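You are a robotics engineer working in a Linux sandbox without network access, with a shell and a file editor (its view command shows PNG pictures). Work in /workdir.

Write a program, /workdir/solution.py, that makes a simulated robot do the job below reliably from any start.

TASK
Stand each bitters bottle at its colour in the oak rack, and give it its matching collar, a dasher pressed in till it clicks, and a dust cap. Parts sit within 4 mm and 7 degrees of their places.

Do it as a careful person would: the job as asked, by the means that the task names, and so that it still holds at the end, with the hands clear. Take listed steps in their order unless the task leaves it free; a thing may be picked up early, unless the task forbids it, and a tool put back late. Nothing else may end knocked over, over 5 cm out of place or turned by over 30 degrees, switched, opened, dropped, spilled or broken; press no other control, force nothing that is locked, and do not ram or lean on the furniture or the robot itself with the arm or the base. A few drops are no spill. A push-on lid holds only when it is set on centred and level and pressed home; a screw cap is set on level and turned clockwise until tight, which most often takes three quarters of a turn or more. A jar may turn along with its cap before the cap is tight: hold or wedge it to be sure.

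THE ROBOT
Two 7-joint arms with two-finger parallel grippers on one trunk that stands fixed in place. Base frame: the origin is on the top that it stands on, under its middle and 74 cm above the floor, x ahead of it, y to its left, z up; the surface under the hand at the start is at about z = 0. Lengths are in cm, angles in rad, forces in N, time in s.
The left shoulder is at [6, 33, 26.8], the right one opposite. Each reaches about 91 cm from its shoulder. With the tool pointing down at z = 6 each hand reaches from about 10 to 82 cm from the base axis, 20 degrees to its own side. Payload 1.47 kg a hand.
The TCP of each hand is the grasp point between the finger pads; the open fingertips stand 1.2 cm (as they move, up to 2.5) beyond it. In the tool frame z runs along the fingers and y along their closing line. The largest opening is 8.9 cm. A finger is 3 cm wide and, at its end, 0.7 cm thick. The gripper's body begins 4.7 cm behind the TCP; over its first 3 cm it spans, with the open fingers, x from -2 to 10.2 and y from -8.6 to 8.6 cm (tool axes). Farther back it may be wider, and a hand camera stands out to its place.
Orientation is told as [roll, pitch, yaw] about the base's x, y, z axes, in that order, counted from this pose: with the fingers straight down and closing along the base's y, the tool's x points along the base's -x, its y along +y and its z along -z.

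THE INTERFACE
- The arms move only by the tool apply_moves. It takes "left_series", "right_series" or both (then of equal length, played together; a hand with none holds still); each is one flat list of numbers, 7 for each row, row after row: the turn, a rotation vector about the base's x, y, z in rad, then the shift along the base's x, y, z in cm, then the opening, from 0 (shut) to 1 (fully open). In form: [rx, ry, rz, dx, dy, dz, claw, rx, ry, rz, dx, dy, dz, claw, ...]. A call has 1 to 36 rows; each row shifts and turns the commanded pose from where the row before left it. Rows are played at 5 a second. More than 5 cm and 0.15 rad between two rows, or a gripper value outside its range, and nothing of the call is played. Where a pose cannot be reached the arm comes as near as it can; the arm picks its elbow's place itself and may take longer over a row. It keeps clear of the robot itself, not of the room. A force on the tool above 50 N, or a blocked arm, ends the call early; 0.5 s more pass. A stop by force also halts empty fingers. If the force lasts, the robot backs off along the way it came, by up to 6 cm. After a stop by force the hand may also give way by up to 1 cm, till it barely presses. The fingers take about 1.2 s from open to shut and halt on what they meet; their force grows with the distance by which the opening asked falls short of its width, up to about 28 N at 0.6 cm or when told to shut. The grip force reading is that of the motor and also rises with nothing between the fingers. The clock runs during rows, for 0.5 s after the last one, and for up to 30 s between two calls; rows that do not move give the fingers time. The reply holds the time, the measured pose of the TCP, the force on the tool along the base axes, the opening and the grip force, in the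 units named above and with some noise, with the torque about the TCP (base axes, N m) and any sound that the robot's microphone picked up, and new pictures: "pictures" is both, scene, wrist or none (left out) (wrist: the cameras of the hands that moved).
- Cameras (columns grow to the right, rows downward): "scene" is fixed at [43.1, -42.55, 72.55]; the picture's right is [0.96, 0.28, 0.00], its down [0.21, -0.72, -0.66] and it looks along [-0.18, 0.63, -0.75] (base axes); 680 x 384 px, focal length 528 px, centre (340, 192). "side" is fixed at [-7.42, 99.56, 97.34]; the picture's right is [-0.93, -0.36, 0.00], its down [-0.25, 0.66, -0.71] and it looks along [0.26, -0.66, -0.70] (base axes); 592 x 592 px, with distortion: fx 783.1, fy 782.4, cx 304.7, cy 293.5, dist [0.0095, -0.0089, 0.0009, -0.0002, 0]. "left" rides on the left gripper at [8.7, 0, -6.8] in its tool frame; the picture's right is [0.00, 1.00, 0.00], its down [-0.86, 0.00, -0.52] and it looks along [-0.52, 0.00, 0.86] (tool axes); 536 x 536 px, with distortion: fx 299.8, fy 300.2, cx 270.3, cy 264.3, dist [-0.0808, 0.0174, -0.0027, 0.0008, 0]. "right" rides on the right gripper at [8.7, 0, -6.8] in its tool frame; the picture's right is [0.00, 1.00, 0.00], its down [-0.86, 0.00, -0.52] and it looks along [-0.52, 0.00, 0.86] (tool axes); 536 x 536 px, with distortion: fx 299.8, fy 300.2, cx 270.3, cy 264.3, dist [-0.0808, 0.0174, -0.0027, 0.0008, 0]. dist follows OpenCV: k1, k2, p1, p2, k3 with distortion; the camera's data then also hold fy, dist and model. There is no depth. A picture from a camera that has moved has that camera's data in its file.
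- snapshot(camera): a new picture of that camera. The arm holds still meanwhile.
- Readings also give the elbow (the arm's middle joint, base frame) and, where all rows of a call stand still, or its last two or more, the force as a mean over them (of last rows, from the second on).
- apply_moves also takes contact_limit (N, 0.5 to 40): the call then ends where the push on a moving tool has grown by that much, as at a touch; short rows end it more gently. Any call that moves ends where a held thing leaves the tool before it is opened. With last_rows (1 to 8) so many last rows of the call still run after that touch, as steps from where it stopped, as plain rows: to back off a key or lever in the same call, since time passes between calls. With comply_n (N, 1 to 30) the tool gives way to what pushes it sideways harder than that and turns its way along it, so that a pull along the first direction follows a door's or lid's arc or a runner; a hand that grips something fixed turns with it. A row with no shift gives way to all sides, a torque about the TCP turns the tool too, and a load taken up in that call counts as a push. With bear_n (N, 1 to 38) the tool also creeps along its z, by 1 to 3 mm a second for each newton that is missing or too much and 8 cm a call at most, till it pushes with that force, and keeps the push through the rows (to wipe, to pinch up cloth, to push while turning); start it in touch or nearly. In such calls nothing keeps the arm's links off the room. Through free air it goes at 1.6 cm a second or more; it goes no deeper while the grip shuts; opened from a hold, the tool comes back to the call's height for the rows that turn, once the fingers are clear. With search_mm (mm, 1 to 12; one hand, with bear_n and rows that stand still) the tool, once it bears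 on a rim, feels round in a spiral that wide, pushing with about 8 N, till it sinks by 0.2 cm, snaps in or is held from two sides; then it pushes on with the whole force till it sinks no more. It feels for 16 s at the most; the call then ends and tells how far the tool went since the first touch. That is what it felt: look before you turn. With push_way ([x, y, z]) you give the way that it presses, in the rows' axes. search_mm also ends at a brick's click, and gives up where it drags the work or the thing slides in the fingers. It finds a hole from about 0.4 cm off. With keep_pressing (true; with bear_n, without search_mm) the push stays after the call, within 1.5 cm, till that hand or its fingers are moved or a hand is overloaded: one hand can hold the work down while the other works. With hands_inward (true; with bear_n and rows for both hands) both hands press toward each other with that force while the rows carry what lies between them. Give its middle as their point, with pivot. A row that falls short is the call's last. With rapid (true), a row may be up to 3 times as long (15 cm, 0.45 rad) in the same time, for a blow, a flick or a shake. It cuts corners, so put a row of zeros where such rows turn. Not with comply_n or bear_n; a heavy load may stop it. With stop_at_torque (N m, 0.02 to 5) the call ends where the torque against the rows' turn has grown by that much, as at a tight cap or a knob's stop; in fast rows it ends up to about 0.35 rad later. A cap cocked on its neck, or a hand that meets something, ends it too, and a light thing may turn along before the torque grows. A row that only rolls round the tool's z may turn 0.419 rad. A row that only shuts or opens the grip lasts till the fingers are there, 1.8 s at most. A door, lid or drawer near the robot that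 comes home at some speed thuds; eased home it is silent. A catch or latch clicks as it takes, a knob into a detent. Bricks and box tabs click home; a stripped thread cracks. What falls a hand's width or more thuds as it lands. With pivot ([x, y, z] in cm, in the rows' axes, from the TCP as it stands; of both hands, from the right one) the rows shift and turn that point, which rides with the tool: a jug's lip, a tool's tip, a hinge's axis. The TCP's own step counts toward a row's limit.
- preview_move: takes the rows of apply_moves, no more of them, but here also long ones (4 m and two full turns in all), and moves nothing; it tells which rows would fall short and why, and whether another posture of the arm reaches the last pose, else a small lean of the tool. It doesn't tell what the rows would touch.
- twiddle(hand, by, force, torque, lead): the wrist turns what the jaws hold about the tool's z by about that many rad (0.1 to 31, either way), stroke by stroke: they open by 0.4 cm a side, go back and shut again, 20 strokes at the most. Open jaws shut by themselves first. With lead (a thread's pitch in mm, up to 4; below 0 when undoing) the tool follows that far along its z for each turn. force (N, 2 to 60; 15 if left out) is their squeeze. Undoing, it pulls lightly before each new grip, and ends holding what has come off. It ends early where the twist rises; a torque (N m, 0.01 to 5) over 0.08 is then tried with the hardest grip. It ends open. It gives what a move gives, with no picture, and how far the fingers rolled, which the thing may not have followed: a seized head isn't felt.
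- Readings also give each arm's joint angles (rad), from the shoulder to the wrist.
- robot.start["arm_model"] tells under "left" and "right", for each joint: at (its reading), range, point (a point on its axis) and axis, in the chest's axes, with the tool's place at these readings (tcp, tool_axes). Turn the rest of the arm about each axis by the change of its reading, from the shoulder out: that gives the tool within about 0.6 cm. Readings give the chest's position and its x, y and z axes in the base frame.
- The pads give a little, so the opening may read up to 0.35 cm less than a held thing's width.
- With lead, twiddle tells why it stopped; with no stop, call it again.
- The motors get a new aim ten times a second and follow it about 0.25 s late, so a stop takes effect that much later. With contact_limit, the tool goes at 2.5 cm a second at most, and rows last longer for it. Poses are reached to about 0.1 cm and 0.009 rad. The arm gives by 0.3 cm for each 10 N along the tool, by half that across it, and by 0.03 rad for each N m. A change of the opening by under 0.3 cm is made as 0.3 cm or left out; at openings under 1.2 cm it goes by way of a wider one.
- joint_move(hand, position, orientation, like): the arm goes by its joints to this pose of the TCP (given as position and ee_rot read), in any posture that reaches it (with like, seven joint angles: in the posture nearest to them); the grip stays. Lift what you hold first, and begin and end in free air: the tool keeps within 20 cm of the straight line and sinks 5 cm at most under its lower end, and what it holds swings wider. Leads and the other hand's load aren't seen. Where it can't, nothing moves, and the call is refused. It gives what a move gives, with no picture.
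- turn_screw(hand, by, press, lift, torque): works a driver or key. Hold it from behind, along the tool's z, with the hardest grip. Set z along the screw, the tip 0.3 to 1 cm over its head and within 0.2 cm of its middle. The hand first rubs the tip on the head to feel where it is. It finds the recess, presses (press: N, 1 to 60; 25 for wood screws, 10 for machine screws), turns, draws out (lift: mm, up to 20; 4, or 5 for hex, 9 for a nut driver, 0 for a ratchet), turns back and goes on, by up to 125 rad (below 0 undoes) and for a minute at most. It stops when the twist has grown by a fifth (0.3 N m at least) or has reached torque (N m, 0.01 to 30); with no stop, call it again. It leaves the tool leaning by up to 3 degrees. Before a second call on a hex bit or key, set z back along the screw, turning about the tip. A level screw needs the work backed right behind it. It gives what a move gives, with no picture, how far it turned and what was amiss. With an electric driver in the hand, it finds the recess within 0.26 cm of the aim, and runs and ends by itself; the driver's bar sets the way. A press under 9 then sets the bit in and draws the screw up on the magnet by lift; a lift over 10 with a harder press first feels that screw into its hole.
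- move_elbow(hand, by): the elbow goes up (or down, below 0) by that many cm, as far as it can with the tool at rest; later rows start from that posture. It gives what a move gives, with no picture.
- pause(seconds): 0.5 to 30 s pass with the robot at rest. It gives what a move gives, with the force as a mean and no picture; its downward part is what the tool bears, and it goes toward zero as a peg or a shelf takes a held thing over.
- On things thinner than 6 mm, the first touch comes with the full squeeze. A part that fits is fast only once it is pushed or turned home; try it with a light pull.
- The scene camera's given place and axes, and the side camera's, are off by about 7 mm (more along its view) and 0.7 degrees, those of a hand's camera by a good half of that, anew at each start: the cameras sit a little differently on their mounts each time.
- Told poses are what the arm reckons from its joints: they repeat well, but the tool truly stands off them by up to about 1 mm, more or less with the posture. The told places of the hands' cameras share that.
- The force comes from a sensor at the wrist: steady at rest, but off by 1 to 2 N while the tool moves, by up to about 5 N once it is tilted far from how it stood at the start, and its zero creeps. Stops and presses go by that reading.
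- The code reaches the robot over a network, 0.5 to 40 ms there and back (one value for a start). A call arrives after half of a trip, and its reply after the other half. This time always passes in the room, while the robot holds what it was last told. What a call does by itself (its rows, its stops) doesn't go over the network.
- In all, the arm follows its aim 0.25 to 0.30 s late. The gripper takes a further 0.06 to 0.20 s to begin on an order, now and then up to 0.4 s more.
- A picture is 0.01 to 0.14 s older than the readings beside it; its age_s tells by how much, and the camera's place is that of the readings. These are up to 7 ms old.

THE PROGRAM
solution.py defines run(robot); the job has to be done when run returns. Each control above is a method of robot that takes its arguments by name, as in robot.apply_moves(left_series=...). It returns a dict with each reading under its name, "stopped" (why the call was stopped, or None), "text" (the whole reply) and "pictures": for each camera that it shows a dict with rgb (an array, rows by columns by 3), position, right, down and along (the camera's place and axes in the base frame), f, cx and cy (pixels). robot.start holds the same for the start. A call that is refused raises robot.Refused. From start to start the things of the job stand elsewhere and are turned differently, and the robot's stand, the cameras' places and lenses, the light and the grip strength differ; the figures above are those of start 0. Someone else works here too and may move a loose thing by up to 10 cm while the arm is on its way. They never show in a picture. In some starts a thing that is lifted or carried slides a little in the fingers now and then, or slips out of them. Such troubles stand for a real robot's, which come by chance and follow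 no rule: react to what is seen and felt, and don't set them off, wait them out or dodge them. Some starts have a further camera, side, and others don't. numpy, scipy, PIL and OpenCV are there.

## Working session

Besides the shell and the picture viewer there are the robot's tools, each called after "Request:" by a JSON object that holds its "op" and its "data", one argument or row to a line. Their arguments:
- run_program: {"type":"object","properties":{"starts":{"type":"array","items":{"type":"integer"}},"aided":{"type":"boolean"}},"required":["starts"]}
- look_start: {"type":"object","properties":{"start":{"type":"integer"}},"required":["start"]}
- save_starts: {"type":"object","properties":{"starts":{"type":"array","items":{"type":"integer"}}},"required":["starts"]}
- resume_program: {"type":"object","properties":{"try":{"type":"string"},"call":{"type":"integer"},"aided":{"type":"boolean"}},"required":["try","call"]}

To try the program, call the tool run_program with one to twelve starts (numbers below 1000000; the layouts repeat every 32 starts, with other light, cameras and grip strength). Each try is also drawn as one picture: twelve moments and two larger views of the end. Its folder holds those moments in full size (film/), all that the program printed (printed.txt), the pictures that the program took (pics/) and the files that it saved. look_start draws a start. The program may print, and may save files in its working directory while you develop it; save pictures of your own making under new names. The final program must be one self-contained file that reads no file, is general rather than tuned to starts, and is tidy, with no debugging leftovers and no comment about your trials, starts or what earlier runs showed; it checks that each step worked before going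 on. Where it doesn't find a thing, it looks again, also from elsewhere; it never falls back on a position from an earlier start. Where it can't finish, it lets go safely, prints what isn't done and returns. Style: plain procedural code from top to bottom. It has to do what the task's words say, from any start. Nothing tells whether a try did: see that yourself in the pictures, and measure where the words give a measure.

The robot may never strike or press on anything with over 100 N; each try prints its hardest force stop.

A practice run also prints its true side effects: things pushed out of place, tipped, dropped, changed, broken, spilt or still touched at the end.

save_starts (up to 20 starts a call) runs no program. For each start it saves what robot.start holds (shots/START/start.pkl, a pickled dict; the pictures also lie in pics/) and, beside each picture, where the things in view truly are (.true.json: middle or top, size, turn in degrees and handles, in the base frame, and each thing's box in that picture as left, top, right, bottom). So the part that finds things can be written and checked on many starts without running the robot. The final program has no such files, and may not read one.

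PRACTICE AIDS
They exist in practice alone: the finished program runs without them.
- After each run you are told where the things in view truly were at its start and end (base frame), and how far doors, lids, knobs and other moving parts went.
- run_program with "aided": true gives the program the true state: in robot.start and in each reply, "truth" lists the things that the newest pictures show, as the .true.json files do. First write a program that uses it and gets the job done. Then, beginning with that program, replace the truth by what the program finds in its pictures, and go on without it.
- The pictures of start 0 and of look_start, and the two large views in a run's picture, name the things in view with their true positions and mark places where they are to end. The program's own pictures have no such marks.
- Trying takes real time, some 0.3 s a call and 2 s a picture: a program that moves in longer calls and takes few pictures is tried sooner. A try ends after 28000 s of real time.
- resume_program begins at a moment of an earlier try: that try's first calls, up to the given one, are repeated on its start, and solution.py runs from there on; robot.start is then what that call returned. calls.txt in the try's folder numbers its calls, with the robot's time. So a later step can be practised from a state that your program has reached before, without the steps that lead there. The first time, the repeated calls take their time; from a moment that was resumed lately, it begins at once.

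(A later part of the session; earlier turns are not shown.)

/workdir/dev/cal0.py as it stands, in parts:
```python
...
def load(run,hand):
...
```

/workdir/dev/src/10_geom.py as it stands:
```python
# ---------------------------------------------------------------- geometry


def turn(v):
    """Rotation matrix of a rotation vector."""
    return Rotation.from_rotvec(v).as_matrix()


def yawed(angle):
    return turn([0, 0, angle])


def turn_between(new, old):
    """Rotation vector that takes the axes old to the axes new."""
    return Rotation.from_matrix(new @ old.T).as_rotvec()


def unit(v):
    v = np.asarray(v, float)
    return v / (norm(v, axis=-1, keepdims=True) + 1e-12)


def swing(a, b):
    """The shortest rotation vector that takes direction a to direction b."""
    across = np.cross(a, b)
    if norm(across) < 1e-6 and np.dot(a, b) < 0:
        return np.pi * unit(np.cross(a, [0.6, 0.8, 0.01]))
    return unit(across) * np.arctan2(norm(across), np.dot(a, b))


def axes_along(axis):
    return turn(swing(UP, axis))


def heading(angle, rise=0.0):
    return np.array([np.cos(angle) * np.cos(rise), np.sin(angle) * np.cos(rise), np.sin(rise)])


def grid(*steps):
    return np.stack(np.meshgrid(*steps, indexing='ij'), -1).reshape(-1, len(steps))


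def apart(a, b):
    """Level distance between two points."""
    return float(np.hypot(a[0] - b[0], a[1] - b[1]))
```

View /workdir/dev/a.png

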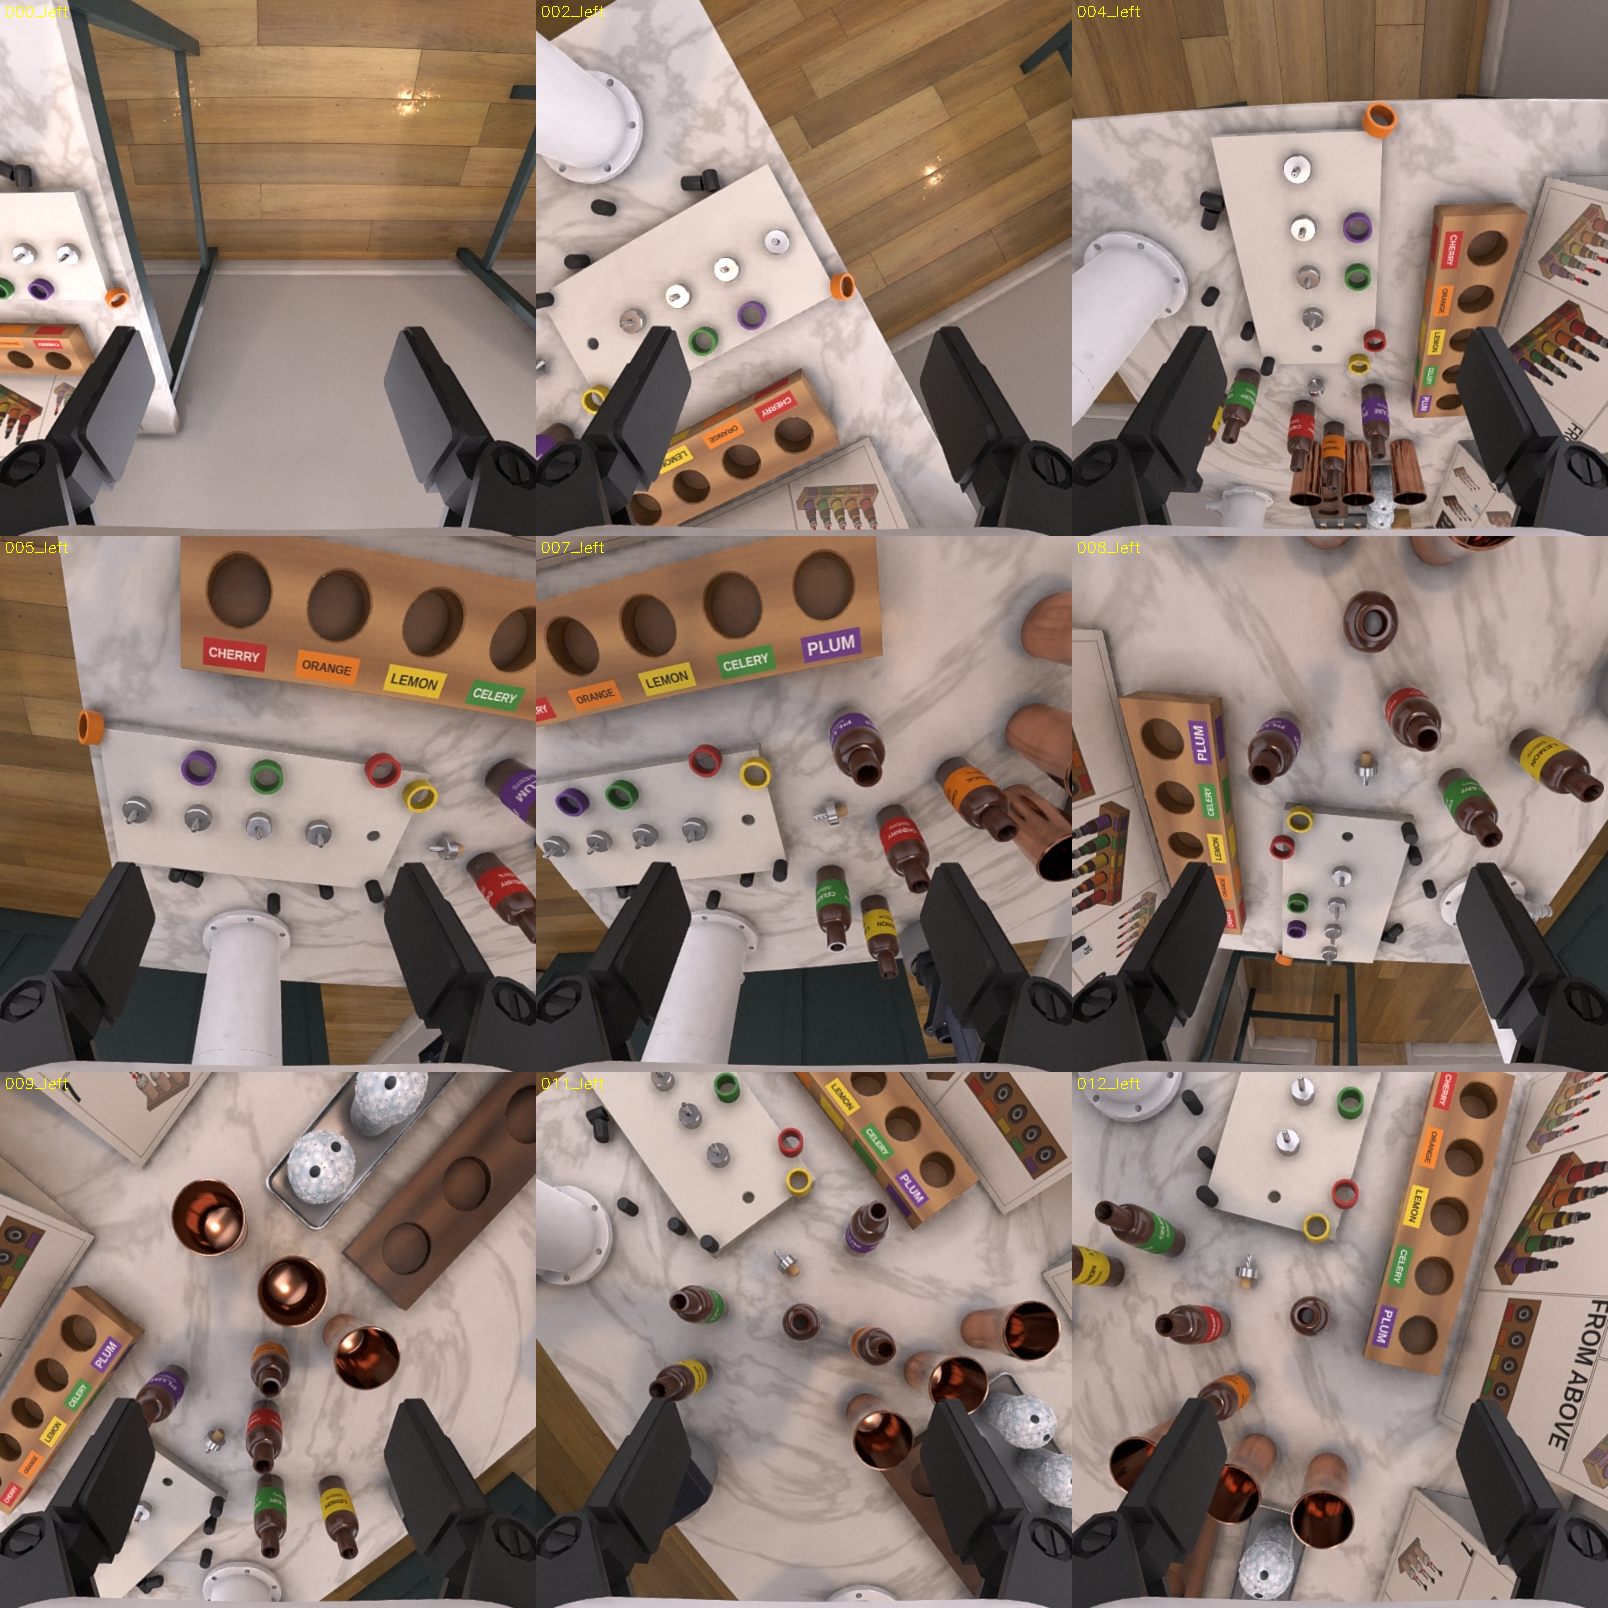

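```bash
cd /workdir; cat > dev/src/00_head.py <<'EOF'
"""Builds the bitters set: bottles into the rack, then collars, dashers and dust caps.

Lengths are in cm, angles in rad, forces in N. A pose is a 4 x 4 matrix in the base frame. All parts
are round, so a part is told by the place of its origin and by its axis, which points up once it is fitted.
"""
from types import SimpleNamespace as Record

import cv2
import numpy as np
from numpy.linalg import inv, norm
from scipy.optimize import least_squares
from scipy.spatial.transform import Rotation

UP = np.array([0.0, 0.0, 1.0])

# The robot.
BASES = {'left': np.array([6.0, 33.0, 0.0]), 'right': np.array([6.0, -33.0, 0.0])}
DOWNWARD = np.diag([-1.0, 1.0, -1.0])
OPENING = 8.89
CAMERA_PLACE = np.array([8.7, 0.0, -6.8])
CAMERA_AXES = np.array([[0, 1, 0], [-0.8561, 0, -0.5169], [-0.5169, 0, 0.8561]]).T

# Places for a hand as x, y, z, pitch and yaw: out of the way, and for looking over the table.
PARKED = {'left': (20, 62, 32, 0, -0.5), 'right': (32, -40, 34, 0, -1.0)}
SURVEY = {
    'left': [(34, 46, 24, 0.5, -0.5), (32, 44, 24, 0, -1.6), (37, 34, 20, 0, -3.0), (37, 14, 22, 0, -3.3),
             (30, 8, 24, 0, -4.6), (32, -4, 26, 0.3, -4.0), (22, 2, 28, 0.5, -2.2), (40, 6, 26, 0.5, -1.3),
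             (38, 24, 24, 0.5, -1.0), (27, 30, 20, 0.2, -1.2)],
    'right': [(34, -4, 26, 0.5, 0), (28, 10, 26, 0, -1.2), (38, 22, 24, 0, -2.8), (30, 6, 24, 0.4, -4.4)]}

job = Record()


EOF
cat >> dev/src/10_geom.py <<'EOF'
def pose_of(place, axes):
    pose = np.eye(4)
    pose[:3, :3], pose[:3, 3] = axes, place
    return pose


def shifted(pose, by):
    return pose_of(pose[:3, 3] + by, pose[:3, :3])


def carried(pose, points):
    """Points given in the axes of a pose, in the frame that the pose stands in."""
    return np.asarray(points) @ pose[:3, :3].T + pose[:3, 3]


def station(x, y, z, pitch, yaw):
    return pose_of([x, y, z], yawed(yaw) @ turn([0, pitch, 0]) @ DOWNWARD)


EOF
cat > dev/src/20_motion.py <<'EOF'
# ---------------------------------------------------------------- moving the hands


def told_pose(hand):
    axes = Rotation.from_euler('xyz', job.reply[hand + '_ee_rot']).as_matrix() @ DOWNWARD
    return pose_of(job.reply[hand + '_position'], axes)


def width(hand):
    return job.reply[hand + '_grip_width']


def round_base(hand, pose):
    """A pose as the arm has it: bearing, radius, height, two angles of lean, and the spin of the wrist."""
    x, y, z = pose[:3, 3] - BASES[hand]
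    bearing = np.arctan2(y, x)
    axes = yawed(-bearing) @ pose[:3, :3] @ DOWNWARD
    lean = swing(UP, axes[:, 2])
    level = turn(-lean) @ axes
    return np.array([bearing, np.hypot(x, y), z, lean[0], lean[1], np.arctan2(-level[1, 0], level[0, 0]) % (2 * np.pi)])


def line(start, end):
    """The straight way between two poses, as a function of 0 to 1."""
    spin, shift = turn_between(end[:3, :3], start[:3, :3]), end[:3, 3] - start[:3, 3]
    return lambda t: pose_of(start[:3, 3] + t * shift, turn(t * spin) @ start[:3, :3])


def arc(hand, start, end):
    """The way between two poses round the arm's base, on which the wrist keeps off the end of its range."""
    first, last = round_base(hand, start), round_base(hand, end)
    if not 0.6 < first[5] < 2 * np.pi - 0.6 and np.allclose(start[:3, :3], job.aim[hand][:3, :3], atol=0.02):
        wrist = job.reply[hand + '_joint angles'][6] * (1 if hand == 'left' else -1)
        first[5] += 2 * np.pi * np.round((np.pi - wrist - first[5]) / (2 * np.pi))

    def pose_at(t):
        bearing, radius, z, lean_x, lean_y, spin = first + t * (last - first)
        axes = yawed(bearing) @ turn([lean_x, lean_y, 0]) @ yawed(-spin) @ DOWNWARD
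        return pose_of(BASES[hand] + radius * heading(bearing) + z * UP, axes)
    return pose_at


def rows_through(start, poses):
    return np.array([[*turn_between(b[:3, :3], a[:3, :3]), *(b[:3, 3] - a[:3, 3])] for a, b in zip([start] + poses, poses)])


def length(way):
    """How many rows a way takes at full speed."""
    rows = rows_through(way(0), [way(t) for t in np.arange(1, 9) / 8])
    return 8 * max(norm(rows[:, :3], axis=1).max() / 0.135, norm(rows[:, 3:], axis=1).max() / 4.4)


def paced(way, speed):
    """The poses of a way, one for each row, with a gentle start and stop."""
    count = int(length(way) / speed) + 3
    steps = np.minimum(1, np.minimum(np.arange(1, count + 1), np.arange(count, 0, -1)) / 2.5)
    return [way(t) for t in np.cumsum(steps) / steps.sum()]


def series(hand, poses):
    rows = rows_through(job.aim[hand], poses)
    return {hand + '_series': np.c_[rows, np.full(len(rows), job.claw[hand])].ravel().tolist()}


def play(hand, poses, **options):
    """Sends a hand through poses. Tells whether it came to the last one."""
    for first in range(0, len(poses), 36):
        batch = poses[first:first + 36]
        job.reply = job.robot.apply_moves(**series(hand, batch), **options)
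        job.aim[hand] = batch[-1]
        if job.reply['stopped'] or norm(told_pose(hand)[:3, 3] - batch[-1][:3, 3]) > 0.6:
            job.aim[hand] = told_pose(hand)
            return False
    return True


def follow(hand, ways, speed=1.0, **options):
    poses = [pose for way in ways if length(way) > 1e-3 for pose in paced(way, speed)]
    return play(hand, poses + [ways[-1](1)], **options)


def glide(hand, pose, speed=0.5, **options):
    return follow(hand, [line(job.aim[hand], pose)], speed, **options)


def set_jaws(hand, opening):
    job.claw[hand] = float(np.clip(opening / OPENING, 0, 1))
    play(hand, [job.aim[hand]] * 2)


def in_reach(hand, ways):
    """Asks the robot whether the hand can follow these ways from where it is."""
    shares = [max(1, round(min(length(way) / 2.5, 34 / len(ways)))) for way in ways]
    poses = [way(step / count) for way, count in zip(ways, shares) for step in range(1, count + 1)]
    try:
        reply = job.robot.preview_move(**series(hand, poses[:36]))
    except job.robot.Refused:
        return False
    return hand + ' hand would fall short' not in reply


EOF
cat > dev/build.py <<'EOF'
#!/usr/bin/env python3
# build.py [main file]  -> solution.py
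import sys,glob
src=''.join(open(f).read() for f in sorted(glob.glob('/workdir/dev/src/*.py')))
for f in sys.argv[1:]: src+='\n\n'+open(f).read()
open('/workdir/solution.py','w').write(src.rstrip()+'\n')
compile(src,'solution.py','exec')
print(len(src.splitlines()),'lines')
EOF
cat > dev/x_survey.py <<'EOF'
import pickle
def run(robot):
    job.robot, job.reply = robot, robot.start
    job.aim = {h: told_pose(h) for h in BASES}
    job.claw = {h: 1.0 for h in BASES}
    log=[]
    def go(h,s,pic=False):
        ok=follow(h,[arc(h,job.aim[h],station(*s))])
        if not ok: print('FAIL',h,s,job.reply['text'])
        if pic: log.append((h,job.reply,robot.snapshot(camera=h)))
    go('right',PARKED['right'])
    for s in SURVEY['left']: go('left',s,True)
    a=job.reply['left_joint angles'],job.reply['left_elbow']
    job.reply=robot.move_elbow(hand='left',by=15)
    print(a,job.reply['left_joint angles'],job.reply['left_elbow'],job.reply['t'])
    pickle.dump((robot.start.get('truth'),log),open('log.pkl','wb'))
EOF
python3 dev/build.py dev/x_survey.py
```

```text
218 lines
```

Request:
{"op": "run_program", "data": {
  "starts": [0],
  "aided": true
}}

```text
start 0: the program ran to its end; ended at 33 s after 22 calls; force stops 0; side effects: none; picture: runs/008_start0/film.png
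truly, at the start (base frame, cm): oak bitters rack middle [46.5, 16.1, 1.7], turned -89.0 degrees; red bitters bottle middle [29.4, -1.3, 5.2], turned 105.0 degrees; red collar middle [34.3, 17.2, 2.5], turned -92.0 degrees; black dust cap middle [22.7, 32.8, 2.9], turned -162.0 degrees; orange bitters bottle middle [38.6, -10.4, 5.2], turned -89.0 degrees; orange collar middle [32.1, 39.5, 1.5], turned 72.0 degrees; black dust cap middle [18.4, 24.6, 1.1], turned -90.0 degrees; yellow bitters bottle middle [32.0, -9.6, 5.2], turned -121.0 degrees; yellow collar middle [35.2, 10.0, 2.5], turned 24.0 degrees; black dust cap middle [13.8, 21.1, 1.1], turned -6.0 degrees; green bitters bottle middle [14.4, -8.3, 5.2], turned -79.0 degrees; green collar middle [34.5, 23.2, 2.5], turned -92.0 degrees; black dust cap middle [16.6, 11.5, 1.1], turned 30.0 degrees; purple bitters bottle middle [36.1, 3.1, 5.2], turned -69.0 degrees; purple collar middle [34.7, 29.2, 2.5], turned -92.0 degrees; black dust cap middle [15.0, 3.2, 1.1], turned 13.0 degrees
truly, at the end (base frame, cm): oak bitters rack middle [46.5, 16.1, 1.7], turned -89.0 degrees; red bitters bottle middle [29.4, -1.3, 5.2], turned 105.0 degrees; red collar middle [34.3, 17.2, 2.5], turned -92.0 degrees; black dust cap middle [22.7, 32.8, 2.9], turned -162.0 degrees; orange bitters bottle middle [38.6, -10.4, 5.2], turned -89.0 degrees; orange collar middle [32.1, 39.5, 1.5], turned 72.0 degrees; black dust cap middle [18.4, 24.6, 1.1], turned -90.0 degrees; yellow bitters bottle middle [32.0, -9.6, 5.2], turned -121.0 degrees; yellow collar middle [35.2, 10.0, 2.5], turned 24.0 degrees; black dust cap middle [13.8, 21.1, 1.1], turned -6.0 degrees; green bitters bottle middle [14.4, -8.3, 5.2], turned -79.0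 degrees; green collar middle [34.5, 23.2, 2.5], turned -92.0 degrees; black dust cap middle [16.6, 11.5, 1.1], turned 30.0 degrees; purple bitters bottle middle [36.1, 3.1, 5.2], turned -69.0 degrees; purple collar middle [34.7, 29.2, 2.5], turned -92.0 degrees; black dust cap middle [15.0, 3.2, 1.1], turned 13.0 degrees
([-0.497, -1.08, 0.668, 2.763, 0.389, 1.41, 1.709], [-13.48, 18.69, 44.21]) [0.07, -0.857, 0.209, 2.78, -0.01, 1.314, 2.14] [-12.79, 33.2, 49.9] 32.8
```

```bash
cd /workdir; python3 - <<'EOF'
import pickle,numpy as np
from scipy.spatial.transform import Rotation
R0=np.diag([-1.,1.,-1.])
for s in (0,1,5,9,17,27):
    st=pickle.load(open(f'shots/{s}/start.pkl','rb'))
    for h in('left','right'):
        p=st['pictures'][h]; R=Rotation.from_euler('xyz',st[h+'_ee_rot']).as_matrix()@R0
        print(s,h,((np.array(p['position'])-st[h+'_position'])@R).round(2),(np.array(p['along'])@R).round(3),p['rgb'].shape,round(p['f'],1),round(p['cx'],1),round(p['cy'],1),p['dist'])
t,log=pickle.load(open('runs/008_start0/log.pkl','rb'))
print(t[:2] if isinstance(t,list) else t)
h,r,s=log[3]
print({k:v for k,v in s['pictures']['left'].items() if k!='rgb'}); print(r['text']); print(r.keys())
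EOF
```

```text
0 left [ 8.66  0.08 -6.73] [-0.516 -0.001  0.856] (536, 536, 3) 299.8 270.3 264.3 [-0.0808  0.0174 -0.0027  0.0008  0.    ]
0 right [ 8.68 -0.18 -6.87] [-0.517  0.     0.856] (536, 536, 3) 299.8 270.3 264.3 [-0.0808  0.0174 -0.0027  0.0008  0.    ]
1 left [ 8.61 -0.09 -6.74] [-0.516  0.001  0.856] (536, 536, 3) 299.8 270.3 264.3 [-0.0808  0.0174 -0.0027  0.0008  0.    ]
1 right [ 8.81  0.14 -6.93] [-0.515  0.     0.857] (536, 536, 3) 299.8 270.3 264.3 [-0.0808  0.0174 -0.0027  0.0008  0.    ]
5 left [ 8.71 -0.02 -6.75] [-0.517  0.     0.856] (536, 536, 3) 299.8 270.3 264.3 [-0.0808  0.0174 -0.0027  0.0008  0.    ]
5 right [ 8.53  0.13 -6.9 ] [-0.517  0.001  0.856] (536, 536, 3) 299.8 270.3 264.3 [-0.0808  0.0174 -0.0027  0.0008  0.    ]
9 left [ 8.73  0.02 -6.76] [-0.516 -0.001  0.856] (536, 536, 3) 299.8 270.3 264.3 [-0.0808  0.0174 -0.0027  0.0008  0.    ]
9 right [ 8.53  0.06 -6.88] [-0.517 -0.     0.856] (536, 536, 3) 299.8 270.3 264.3 [-0.0808  0.0174 -0.0027  0.0008  0.    ]
17 left [ 8.69 -0.07 -6.77] [-0.517  0.     0.856] (536, 536, 3) 299.8 270.3 264.3 [-0.0808  0.0174 -0.0027  0.0008  0.    ]
17 right [ 8.72  0.12 -6.88] [-0.516  0.     0.857] (536, 536, 3) 299.8 270.3 264.3 [-0.0808  0.0174 -0.0027  0.0008  0.    ]
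27 left [ 8.58 -0.02 -6.76] [-0.515  0.     0.857] (536, 536, 3) 299.8 270.3 264.3 [-0.0808  0.0174 -0.0027  0.0008  0.    ]
27 right [ 8.85  0.03 -6.88] [-0.515  0.     0.857] (536, 536, 3) 299.8 270.3 264.3 [-0.0808  0.0174 -0.0027  0.0008  0.    ]
[{'name': 'oak bitters rack', 'centre': [46.5, 16.1, 1.7], 'size': [34.0, 8.5, 3.4], 'yaw': -89.0, 'tilt': 0, 'foot_top_z': [0.0, 3.4]}, {'name': 'red bitters bottle', 'centre': [29.4, -1.3, 5.2], 'size': [4.0, 4.0, 10.4], 'yaw': 105.0, 'tilt': 0, 'foot_top_z': [0.0, 10.4]}]
{'position': array([45.55, 12.71, 28.8 ]), 'right': array([-1.551e-01, -9.879e-01, -4.000e-04]), 'down': array([-0.8467,  0.1327,  0.5152]), 'along': array([-0.5089,  0.0801, -0.8571]), 'f': 299.8, 'cx': 270.3, 'cy': 264.3, 'fy': 300.2, 'dist': array([-0.0808,  0.0174, -0.0027,  0.0008,  0.    ]), 'model': 'radial', 'age_s': 0.019}
t: 14.9
left_position: [36.99, 13.98, 22.04]
left_ee_rot: [0.0, 0.002, 2.986]
left_force: [0.0, 0.1, -0.2]
left_ft_torque: [-0.02, 0.0, -0.01]
left_grip_width: 8.89
left_grip_force: 0.2
left_joint angles: [0.087, -0.386, 0.424, 2.412, 0.175, 1.089, 0.246]
left_elbow: [-0.81, 31.39, 55.71]
right_position: [32.0, -40.09, 33.92]
right_ee_rot: [0.004, 0.002, -1.0]
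right_force: [-0.1, -0.3, -0.4]
right_ft_torque: [0.04, 0.0, 0.01]
right_grip_width: 8.89
right_grip_force: 0.1
right_joint angles: [0.042, -0.737, -0.202, 2.328, -0.133, 1.538, -2.246]
right_elbow: [-9.79, -34.72, 52.0]
left joints allow a turn about the tool's z of: [3.491, -3.316]
chest position: [0.0, 0.01, 26.8]
chest axes: [[1.0, 0.0, 0.0], [0.0, 1.0, 0.0], [0.0, 0.0, 1.0]]
dict_keys(['stopped', 'text', 't', 'left_position', 'left_ee_rot', 'left_force', 'left_ft_torque', 'left_grip_width', 'left_grip_force', 'left_joint angles', 'left_elbow', 'right_position', 'right_ee_rot', 'right_force', 'right_ft_torque', 'right_grip_width', 'right_grip_force', 'right_joint angles', 'right_elbow', "left joints allow a turn about the tool's z of", 'chest position', 'chest axes', 'truth', 'pictures'])
```

```bash
cd /workdir; cat > dev/src/30_camera.py <<'EOF'
# ---------------------------------------------------------------- the hand cameras


def gripper_boxes(opening):
    """The gripper as boxes in the tool's axes, each by two corners; the pads come first."""
    half, tip = opening / 2, fingertip(opening)
    boxes = []
    for low, high in [((-1.5, half, tip - 3.9), (1.5, half + 0.75, tip)),
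                      ((-0.8, half + 0.4, tip - 3.9), (0.8, half + 1.35, tip - 1.3)),
                      ((-1.6, half + 0.4, tip - 5.4), (1.6, half + 2.0, tip - 3.9)),
                      ((-0.8, half, tip - 7.0), (0.8, half + 3.7, tip - 5.2)),
                      ((-0.8, 0, tip - 9.0), (0.8, min(half + 5.1, 8.6), tip - 6.4))]:
        boxes += [(low, high), ((low[0], -high[1], low[2]), (high[0], -low[1], high[2]))]
    return np.array(boxes + [((-2.2, -5.3, -8.0), (2.2, 5.3, -4.7)), ((-3.8, -5.3, -16.0), (3.8, 5.3, -8.0)),
                             ((-4.3, -4.3, -26.0), (4.3, 4.3, -16.0)), ((-5.8, -1.8, -12.0), (-3.8, 1.8, -7.7)),
                             ((6.9, -1.7, -9.8), (10.7, 1.7, -5.8)), ((3.8, -1.0, -12.2), (7.5, 1.0, -8.5))])


def fingertip(opening):
    """How far the fingertips stand beyond the TCP."""
    return np.sqrt(5.5 ** 2 - (opening / 2 - 0.9) ** 2) - 2.99


def mounted(view, error):
    """The true pose of a view's camera, given the six errors of its mount."""
    return view.tool @ pose_of(CAMERA_PLACE + error[:3], CAMERA_AXES @ turn(error[3:]))


def pixels(view, points):
    """Where points lie in a picture; those behind the camera come to lie far outside."""
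    local = (points - view.camera[:3, 3]) @ view.camera[:3, :3]
    depth = np.maximum(local[..., 2], 1e-3)
    x, y = local[..., 0] / depth, local[..., 1] / depth
    k1, k2, p1, p2, k3 = view.dist
    square = np.minimum(x * x + y * y, 2.0)
    stretch = 1 + square * (k1 + square * (k2 + square * k3)) + 2 * p1 * y.clip(-1, 1) + 2 * p2 * x.clip(-1, 1)
    flat = np.stack([x * stretch + p2 * square, y * stretch + p1 * square], -1)
    return (flat * view.focal + view.centre).clip(-3000, 3000)


def sample(image, at):
    """An image's values at pixels; zero outside it."""
    flat = at.reshape(-1, 2).astype(np.float32)
    padded = np.resize(flat, (len(flat) // 1024 + 1, 1024, 2))
    values = cv2.remap(image, padded, None, cv2.INTER_LINEAR)
    return values.reshape(-1, *image.shape[2:])[:len(flat)].reshape(at.shape[:-1] + image.shape[2:])


def paint_out(view, points):
    """Marks what lies behind a convex body as hidden."""
    hull = cv2.convexHull(pixels(view, points).reshape(-1, 2).astype(np.int32))
    cv2.fillConvexPoly(view.clear, hull, 0)
    cv2.polylines(view.clear, [hull], True, 0, 5)


def view_of(hand, picture, place, opening):
    """A picture made ready: its colours freed of cast and exposure, and the gripper marked as hiding."""
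    rgb = picture['rgb'].astype(np.float32)
    upper = rgb[:440:4, ::4].reshape(-1, 3)
    low = upper.min(1)
    pale = upper[(low > np.percentile(low, 70)) & (low > 0.65 * upper.max(1))]
    if len(pale) > 100:
        job.white[hand] = np.median(pale, axis=0)
    axes = Rotation.from_matrix(np.array([picture['right'], picture['down'], picture['along']]).T).as_matrix()
    view = Record(hand=hand, rgb=rgb / job.white[hand], tool=pose_of(place, axes @ CAMERA_AXES.T), maps={},
                  focal=np.array([picture['f'], picture.get('fy', picture['f'])]),
                  centre=np.array([picture['cx'], picture['cy']]) - 0.5,
                  dist=np.array(picture.get('dist', np.zeros(5))), clear=np.ones(rgb.shape[:2], np.float32))
    view.camera = mounted(view, job.mount[hand])
    for low, high in gripper_boxes(opening)[:10]:
        paint_out(view, carried(view.tool, grid(*zip(low, high))))
    view.clear[int(0.92 * len(rgb)):] = 0
    view.clear[:3] = view.clear[:, :3] = view.clear[:, -3:] = 0
    return view


def photograph(hand):
    play(hand, [job.aim[hand]], pictures='wrist')
    return view_of(hand, job.reply['pictures'][hand], job.reply[hand + '_position'], width(hand))


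def matched_rays(views):
    """Pairs of sight lines that show the same spot: two view numbers and two directions in the cameras' axes."""
    sift, found, pairs = cv2.SIFT_create(1500, contrastThreshold=0.012), [], []
    for view in views:
        grey = (200 * view.rgb.mean(2)).clip(0, 255).astype(np.uint8)
        spots, marks = sift.detectAndCompute(grey, view.clear.astype(np.uint8))
        flat = (np.array([spot.pt for spot in spots]) - 0.25 - view.centre) / view.focal
        flat = cv2.undistortPoints(flat[:, None], np.eye(3), view.dist)[:, 0]
        found.append((unit(np.c_[flat, np.ones(len(flat))]), np.sqrt(marks / (marks.sum(1, keepdims=True) + 1))))
    for i, (rays, marks) in enumerate(found):
        for j, (other_rays, other_marks) in enumerate(found[:i]):
            likeness = marks @ other_marks.T
            best = np.argmax(likeness, axis=1)
            second, first = (1 - np.partition(likeness, -2, axis=1)[:, -2:]).T
            pairs += [(i, j, *rays[k], *other_rays[best[k]]) for k in np.flatnonzero(first < 0.56 * second)]
    return np.array(pairs)


def crossings(error, views, pairs):
    """For pairs of sight lines: by how many pixels they miss, where they cross, and how far off that is."""
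    cameras = np.array([mounted(view, error) for view in views])
    one, other = cameras[pairs[:, 0].astype(int)], cameras[pairs[:, 1].astype(int)]
    a = np.einsum('nij,nj->ni', one[:, :3, :3], pairs[:, 2:5])
    b = np.einsum('nij,nj->ni', other[:, :3, :3], pairs[:, 5:8])
    between, across = other[:, :3, 3] - one[:, :3, 3], np.cross(a, b)
    square = (across ** 2).sum(1) + 1e-12
    ranges = np.stack([(np.cross(between, ray) * across).sum(1) / square for ray in (b, a)], 1)
    miss = (between * unit(across)).sum(1) / (norm(ranges, axis=1) + 1e-9) * views[0].focal[0]
    return miss, one[:, :3, 3] + a * ranges[:, :1], ranges


def calibrate(hand, views):
    """Finds how the camera sits on its mount: sight lines must meet, and those to the table at its height."""
    pairs, error = matched_rays(views), np.zeros(6)
    miss, spots, ranges = crossings(error, views, pairs)
    pairs = pairs[(abs(miss) < 14) & (ranges.min(1) > 10) & (ranges.max(1) < 60) & (spots[:, 2] > -2.5)]

    def faults(error, on_table):
        miss, spots, _ = crossings(error, views, pairs)
        return np.r_[miss, 1.5 * spots[on_table, 2], error / [1, 1, 1, 0.02, 0.02, 0.02]]

    on_table = np.zeros(len(pairs), bool)
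    for scale in (3, 0.6, 0.5):
        error = least_squares(faults, error, args=(on_table,), loss='cauchy', f_scale=scale).x
        miss, spots, _ = crossings(error, views, pairs)
        on_table = (abs(spots[:, 2]) < 0.5) & (abs(miss) < 1) & (scale < 1)
    job.mount[hand] = error
    for view in views:
        view.camera = mounted(view, error)
    return (abs(miss) < 1).sum() > 60


EOF
cat > dev/lib.py <<'EOF'
import glob,pickle,json,time,sys,os
exec(''.join(open(f).read() for f in sorted(glob.glob('/workdir/dev/src/*.py'))))
np.set_printoptions(precision=3,suppress=True,linewidth=200)
def reset():
    job.white={h:np.float32([200,200,200]) for h in BASES}; job.mount={h:np.zeros(6) for h in BASES}
def old_views(run,hand='left'):
    st,log=pickle.load(open(f'/workdir/runs/{run}/log.pkl','rb'))
    return [view_of(hand,(e[2] if len(e)>2 else e[1])['pictures'][hand],e[1][hand+'_position'],e[1][hand+'_grip_width']) for e in log if e[0]==hand]
def truth_of(start):
    return json.load(open(f'/workdir/shots/{start%32}/pics/000_scene.true.json'))['things']
def u8(rgb): return (rgb[...,::-1]*200).clip(0,255).astype(np.uint8)
def tile(ims,cols,out='/workdir/dev/a.png'):
    ims=[i if i.ndim==3 else cv2.cvtColor(i,cv2.COLOR_GRAY2BGR) for i in ims]
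    h=max(i.shape[0] for i in ims);w=max(i.shape[1] for i in ims)
    M=np.zeros(((len(ims)+cols-1)//cols*h,cols*w,3),np.uint8)
    for i,im in enumerate(ims): M[i//cols*h:i//cols*h+im.shape[0],i%cols*w:i%cols*w+im.shape[1]]=im
    cv2.imwrite(out,M)
RUNS={0:'008_start0',3:'006_start3',28:'006_start28',35:'007_start35',40:'007_start40'}
EOF
cat > dev/t1.py <<'EOF'
exec(open('/workdir/dev/lib.py').read())
ims=[]
for s,run in RUNS.items():
    reset(); t=time.time(); V=old_views(run)[:10]; t1=time.time(); ok=calibrate('left',V[:9] if s else V)
    print(s,ok,job.mount['left'],job.white['left'],round(t1-t,2),round(time.time()-t1,2))
    # colour samples
    for th in truth_of(s):
        n=th['name']
        if 'collar' in n and th['tilt'] in(0,180):
            a=np.arange(0,6.28,.3); P=np.array(th['centre'])+np.c_[1.29*np.cos(a),1.29*np.sin(a),0.65+0*a]
            c=np.concatenate([sample(v.rgb,pixels(v,P))[sample(v.clear,pixels(v,P))>.9] for v in V[:9]])
            h=cv2.cvtColor(c[None],cv2.COLOR_RGB2HSV)[0]; h[:,0]=(h[:,0]+30)%360-30
            print('   ',n,np.percentile(h,[25,50,75],axis=0).T.round(2).tolist())
    if s==35:
        V=old_views(run)
        for v in V[2],V[9],V[12]: ims.append(u8(v.rgb*(0.5+0.5*v.clear[...,None])+0.3*(1-v.clear[...,None])))
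tile(ims,3)
EOF
python3 dev/t1.py
```

```text
0 True [ 0.505  0.269 -0.636 -0.002 -0.     0.001] [202. 189. 182.] 0.09 0.95
    red collar [[0.82, 2.16, 4.17], [0.44, 0.54, 0.58], [0.77, 0.83, 0.87]]
    yellow collar [[50.37, 51.55, 52.82], [0.49, 0.54, 0.57], [0.97, 1.02, 1.06]]
    green collar [[112.31, 120.98, 126.13], [0.3, 0.36, 0.38], [0.65, 0.68, 0.72]]
    purple collar [[266.15, 269.43, 272.4], [0.35, 0.4, 0.43], [0.66, 0.69, 0.71]]
3 True [-0.126  0.297 -0.33   0.002 -0.003  0.006] [173. 171. 171.] 0.07 0.79
    red collar [[0.42, 1.41, 2.19], [0.45, 0.54, 0.59], [0.78, 0.82, 0.85]]
    orange collar [[24.06, 24.57, 25.16], [0.51, 0.59, 0.63], [1.0, 1.05, 1.09]]
    yellow collar [[47.96, 49.03, 50.01], [0.49, 0.55, 0.6], [0.79, 0.85, 0.91]]
    green collar [[116.36, 120.44, 126.38], [0.29, 0.34, 0.38], [0.65, 0.69, 0.72]]
    purple collar [[263.87, 266.86, 268.79], [0.29, 0.37, 0.42], [0.67, 0.71, 0.75]]
28 True [-0.238  0.054  0.541 -0.004 -0.002 -0.   ] [205. 189. 184.] 0.05 0.66
    red collar [[-0.32, 0.99, 2.19], [0.46, 0.54, 0.57], [0.77, 0.83, 0.87]]
    yellow collar [[49.77, 50.89, 52.73], [0.49, 0.54, 0.58], [1.0, 1.07, 1.12]]
    green collar [[117.02, 121.09, 124.41], [0.33, 0.36, 0.39], [0.68, 0.71, 0.75]]
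    purple collar [[264.7, 269.12, 272.11], [0.36, 0.4, 0.43], [0.7, 0.72, 0.74]]
35 True [-0.073 -0.025  0.352 -0.     0.003 -0.008] [234. 219. 213.] 0.13 0.71
    red collar [[0.1, 1.09, 2.25], [0.47, 0.52, 0.56], [0.79, 0.85, 0.88]]
    orange collar [[25.28, 26.01, 26.63], [0.51, 0.57, 0.6], [1.0, 1.05, 1.07]]
    yellow collar [[48.56, 50.03, 51.81], [0.48, 0.53, 0.57], [0.8, 0.88, 0.97]]
    green collar [[115.54, 121.8, 126.16], [0.3, 0.34, 0.37], [0.69, 0.71, 0.73]]
    purple collar [[264.4, 266.31, 270.36], [0.32, 0.38, 0.41], [0.68, 0.74, 0.76]]
40 True [ 0.024 -0.524 -0.09  -0.002 -0.    -0.005] [226. 222. 221.] 0.16 0.69
    red collar [[-0.54, 1.07, 3.21], [0.43, 0.52, 0.55], [0.84, 0.88, 0.92]]
    yellow collar [[51.75, 52.92, 54.56], [0.4, 0.5, 0.55], [1.01, 1.07, 1.12]]
    green collar [[113.09, 121.24, 126.83], [0.3, 0.35, 0.38], [0.7, 0.73, 0.79]]
    purple collar [[263.24, 268.92, 271.29], [0.3, 0.38, 0.42], [0.72, 0.73, 0.79]]
```

View /workdir/dev/a.png

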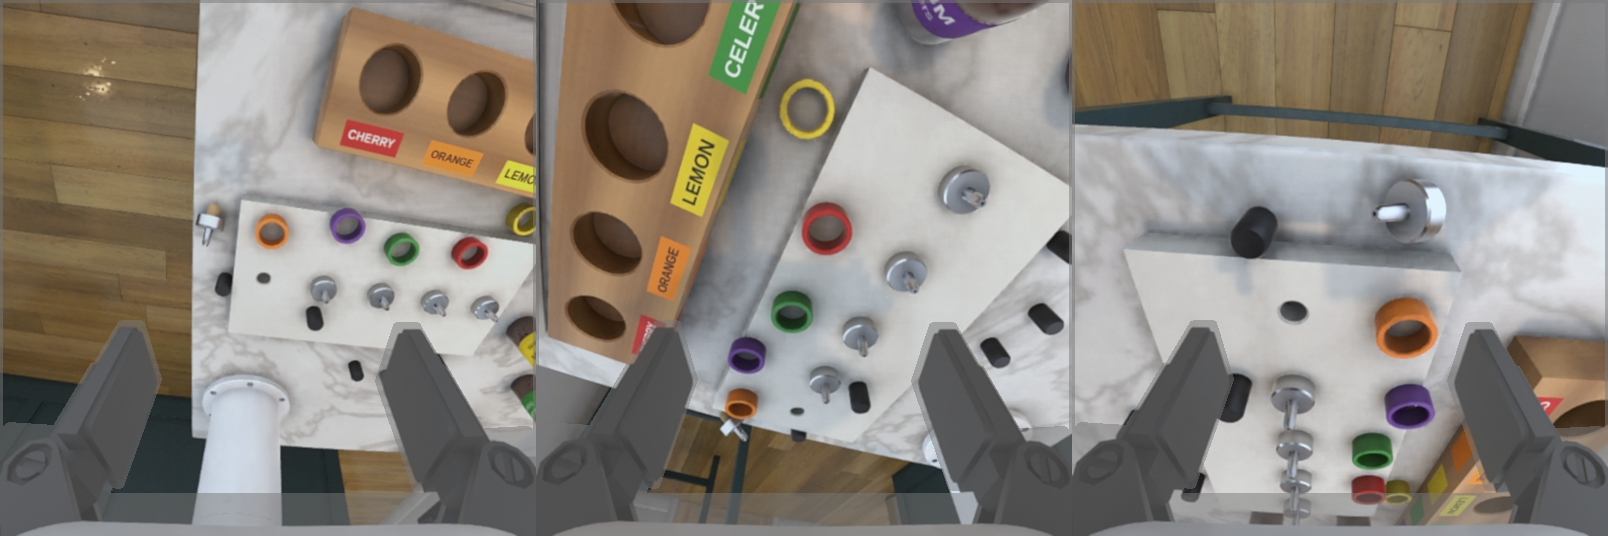

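```bash
cd /workdir; cat > dev/t2.py <<'EOF'
exec(open('/workdir/dev/lib.py').read())
def stat(V,P,name):
    c=np.concatenate([sample(v.rgb,pixels(v,P))[sample(v.clear,pixels(v,P))>.9] for v in V])
    if not len(c): return
    h=cv2.cvtColor(c[None],cv2.COLOR_RGB2HSV)[0]; h[:,0]=(h[:,0]+40)%360-40
    print('   ',name,[[round(float(x),2) for x in r] for r in np.percentile(h,[10,50,90],axis=0).T])
ims=[]
for s,run in RUNS.items():
    if s in(3,): continue
    reset(); V=old_views(run)[:10 if s==0 else 9]; calibrate('left',V)
    print(s)
    for th in truth_of(s):
        n=th['name']; c=np.array(th['centre'])
        if 'bottle' in n and s in(0,40):
            for z,nm in((np.arange(3,6,.3),'label'),(np.r_[0.5,1,1.5,2,6.5],'glass')):
                if nm=='glass' and 'red' not in n: continue
                cs=[]
                for v in V:
                    d=v.camera[:3,3]-c; a=np.arctan2(d[1],d[0])
                    if np.hypot(*d[:2])<10: continue
                    g=grid(a+np.arange(-.8,.81,.2),z); P=np.c_[c[0]+2*np.cos(g[:,0]),c[1]+2*np.sin(g[:,0]),g[:,1]]
                    cs.append(sample(v.rgb,pixels(v,P))[sample(v.clear,pixels(v,P))>.9])
                h=cv2.cvtColor(np.concatenate(cs)[None],cv2.COLOR_RGB2HSV)[0]; h[:,0]=(h[:,0]+40)%360-40
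                print('   ',n,nm,[[round(float(x),2) for x in r] for r in np.percentile(h,[20,50,80],axis=0).T])
        if 'rack' in n:
            y=np.radians(th['yaw']); ex=heading(y); ey=np.cross(UP,ex)
            g=grid(np.arange(-16,16,.5),[3.6]); stat(V,c*[1,1,0]+g[:,:1]*ex+g[:,1:]*ey+3.4*UP,'oak')
            if s in(0,40):
              for k in range(5):
                g=grid(np.arange(-2,2,.2)+6.6*(k-2),[-3.6,-2.2]); stat(V,c*[1,1,0]+g[:,:1]*ex+g[:,1:]*ey+3.4*UP,'lab%d'%k)
        if 'cap' in n and s==0: stat(V,c+grid([-.3,.3],[-.3,.3],[-.5,0,.5]),'cap')
    for z in(0,1.8):
        g=grid(np.arange(58,0,-.15),np.arange(62,-30,-.15)); P=np.c_[g,np.full(len(g),z)]
        L=np.array([np.where(sample(v.clear,pixels(v,P))[:,None]>.9,sample(v.rgb,pixels(v,P)),np.nan) for v in V])
        M=np.nan_to_num(np.nanmedian(L,0)).reshape(len(np.arange(58,0,-.15)),-1,3)
        ims.append(u8(M))
tile(ims,2)
EOF
python3 dev/t2.py 2>&1 | grep -v -i warn
```

```text
  M=np.nan_to_num(np.nanmedian(L,0)).reshape(len(np.arange(58,0,-.15)),-1,3)
0
    oak [[26.87, 28.35, 29.66], [0.37, 0.43, 0.47], [0.7, 0.77, 0.84]]
    lab0 [[0.21, 4.17, 8.6], [0.6, 0.66, 0.7], [0.81, 0.9, 0.98]]
    lab1 [[27.97, 29.1, 29.64], [0.62, 0.7, 0.74], [1.03, 1.09, 1.13]]
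    lab2 [[51.42, 53.81, 55.88], [0.58, 0.63, 0.68], [1.06, 1.12, 1.15]]
    lab3 [[102.71, 113.28, 116.59], [0.46, 0.47, 0.49], [0.68, 0.72, 0.78]]
    lab4 [[242.06, 276.01, 284.62], [0.1, 0.48, 0.51], [0.66, 0.72, 0.9]]
    red bitters bottle label [[1.07, 1.74, 2.87], [0.49, 0.67, 0.74], [0.62, 0.67, 0.73]]
    red bitters bottle glass [[6.5, 12.56, 17.48], [0.1, 0.22, 0.33], [0.29, 0.4, 0.63]]
    cap [[-11.03, 228.04, 277.68], [0.03, 0.06, 0.1], [0.2, 0.3, 0.4]]
    orange bitters bottle label [[25.18, 26.75, 27.51], [0.72, 0.81, 0.84], [0.52, 0.76, 0.84]]
    cap [[-5.96, 237.77, 290.4], [0.03, 0.05, 0.1], [0.18, 0.23, 0.35]]
    yellow bitters bottle label [[48.74, 49.94, 50.63], [0.7, 0.77, 0.8], [0.64, 0.75, 0.8]]
    cap [[0.7, 241.3, 281.02], [0.03, 0.05, 0.08], [0.21, 0.24, 0.29]]
    green bitters bottle label [[117.69, 119.32, 120.84], [0.35, 0.49, 0.53], [0.54, 0.58, 0.66]]
    cap [[-7.9, 237.61, 299.51], [0.03, 0.05, 0.1], [0.21, 0.25, 0.31]]
    purple bitters bottle label [[270.71, 272.26, 277.19], [0.29, 0.44, 0.55], [0.46, 0.53, 0.63]]
    cap [[-18.2, 242.12, 294.88], [0.02, 0.04, 0.06], [0.22, 0.25, 0.29]]
28
    oak [[25.87, 27.19, 28.8], [0.39, 0.43, 0.45], [0.7, 0.79, 0.83]]
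35
    oak [[26.5, 28.09, 29.5], [0.39, 0.42, 0.44], [0.72, 0.78, 0.84]]
40
    oak [[27.43, 28.68, 30.14], [0.39, 0.42, 0.45], [0.72, 0.81, 0.88]]
    lab0 [[0.11, 1.65, 3.3], [0.53, 0.65, 0.67], [0.85, 0.93, 1.02]]
    lab1 [[28.66, 30.77, 39.47], [0.49, 0.66, 0.75], [0.94, 1.02, 1.09]]
    lab2 [[53.78, 56.54, 60.0], [0.51, 0.63, 0.68], [1.0, 1.08, 1.23]]
    lab3 [[108.87, 115.39, 124.19], [0.41, 0.46, 0.48], [0.66, 0.73, 0.82]]
    lab4 [[266.64, 273.64, 278.9], [0.41, 0.48, 0.53], [0.66, 0.75, 0.83]]
    red bitters bottle label [[0.95, 1.64, 2.22], [0.51, 0.65, 0.73], [0.57, 0.64, 0.73]]
    red bitters bottle glass [[2.64, 11.52, 19.77], [0.06, 0.14, 0.24], [0.33, 0.41, 0.55]]
    orange bitters bottle label [[24.37, 25.47, 26.59], [0.72, 0.78, 0.81], [0.54, 0.64, 0.73]]
    yellow bitters bottle label [[50.47, 51.49, 52.29], [0.72, 0.76, 0.78], [0.73, 0.84, 0.96]]
    green bitters bottle label [[118.07, 120.5, 122.88], [0.31, 0.45, 0.53], [0.48, 0.56, 0.63]]
    purple bitters bottle label [[269.96, 271.67, 274.71], [0.33, 0.47, 0.54], [0.39, 0.52, 0.6]]
```

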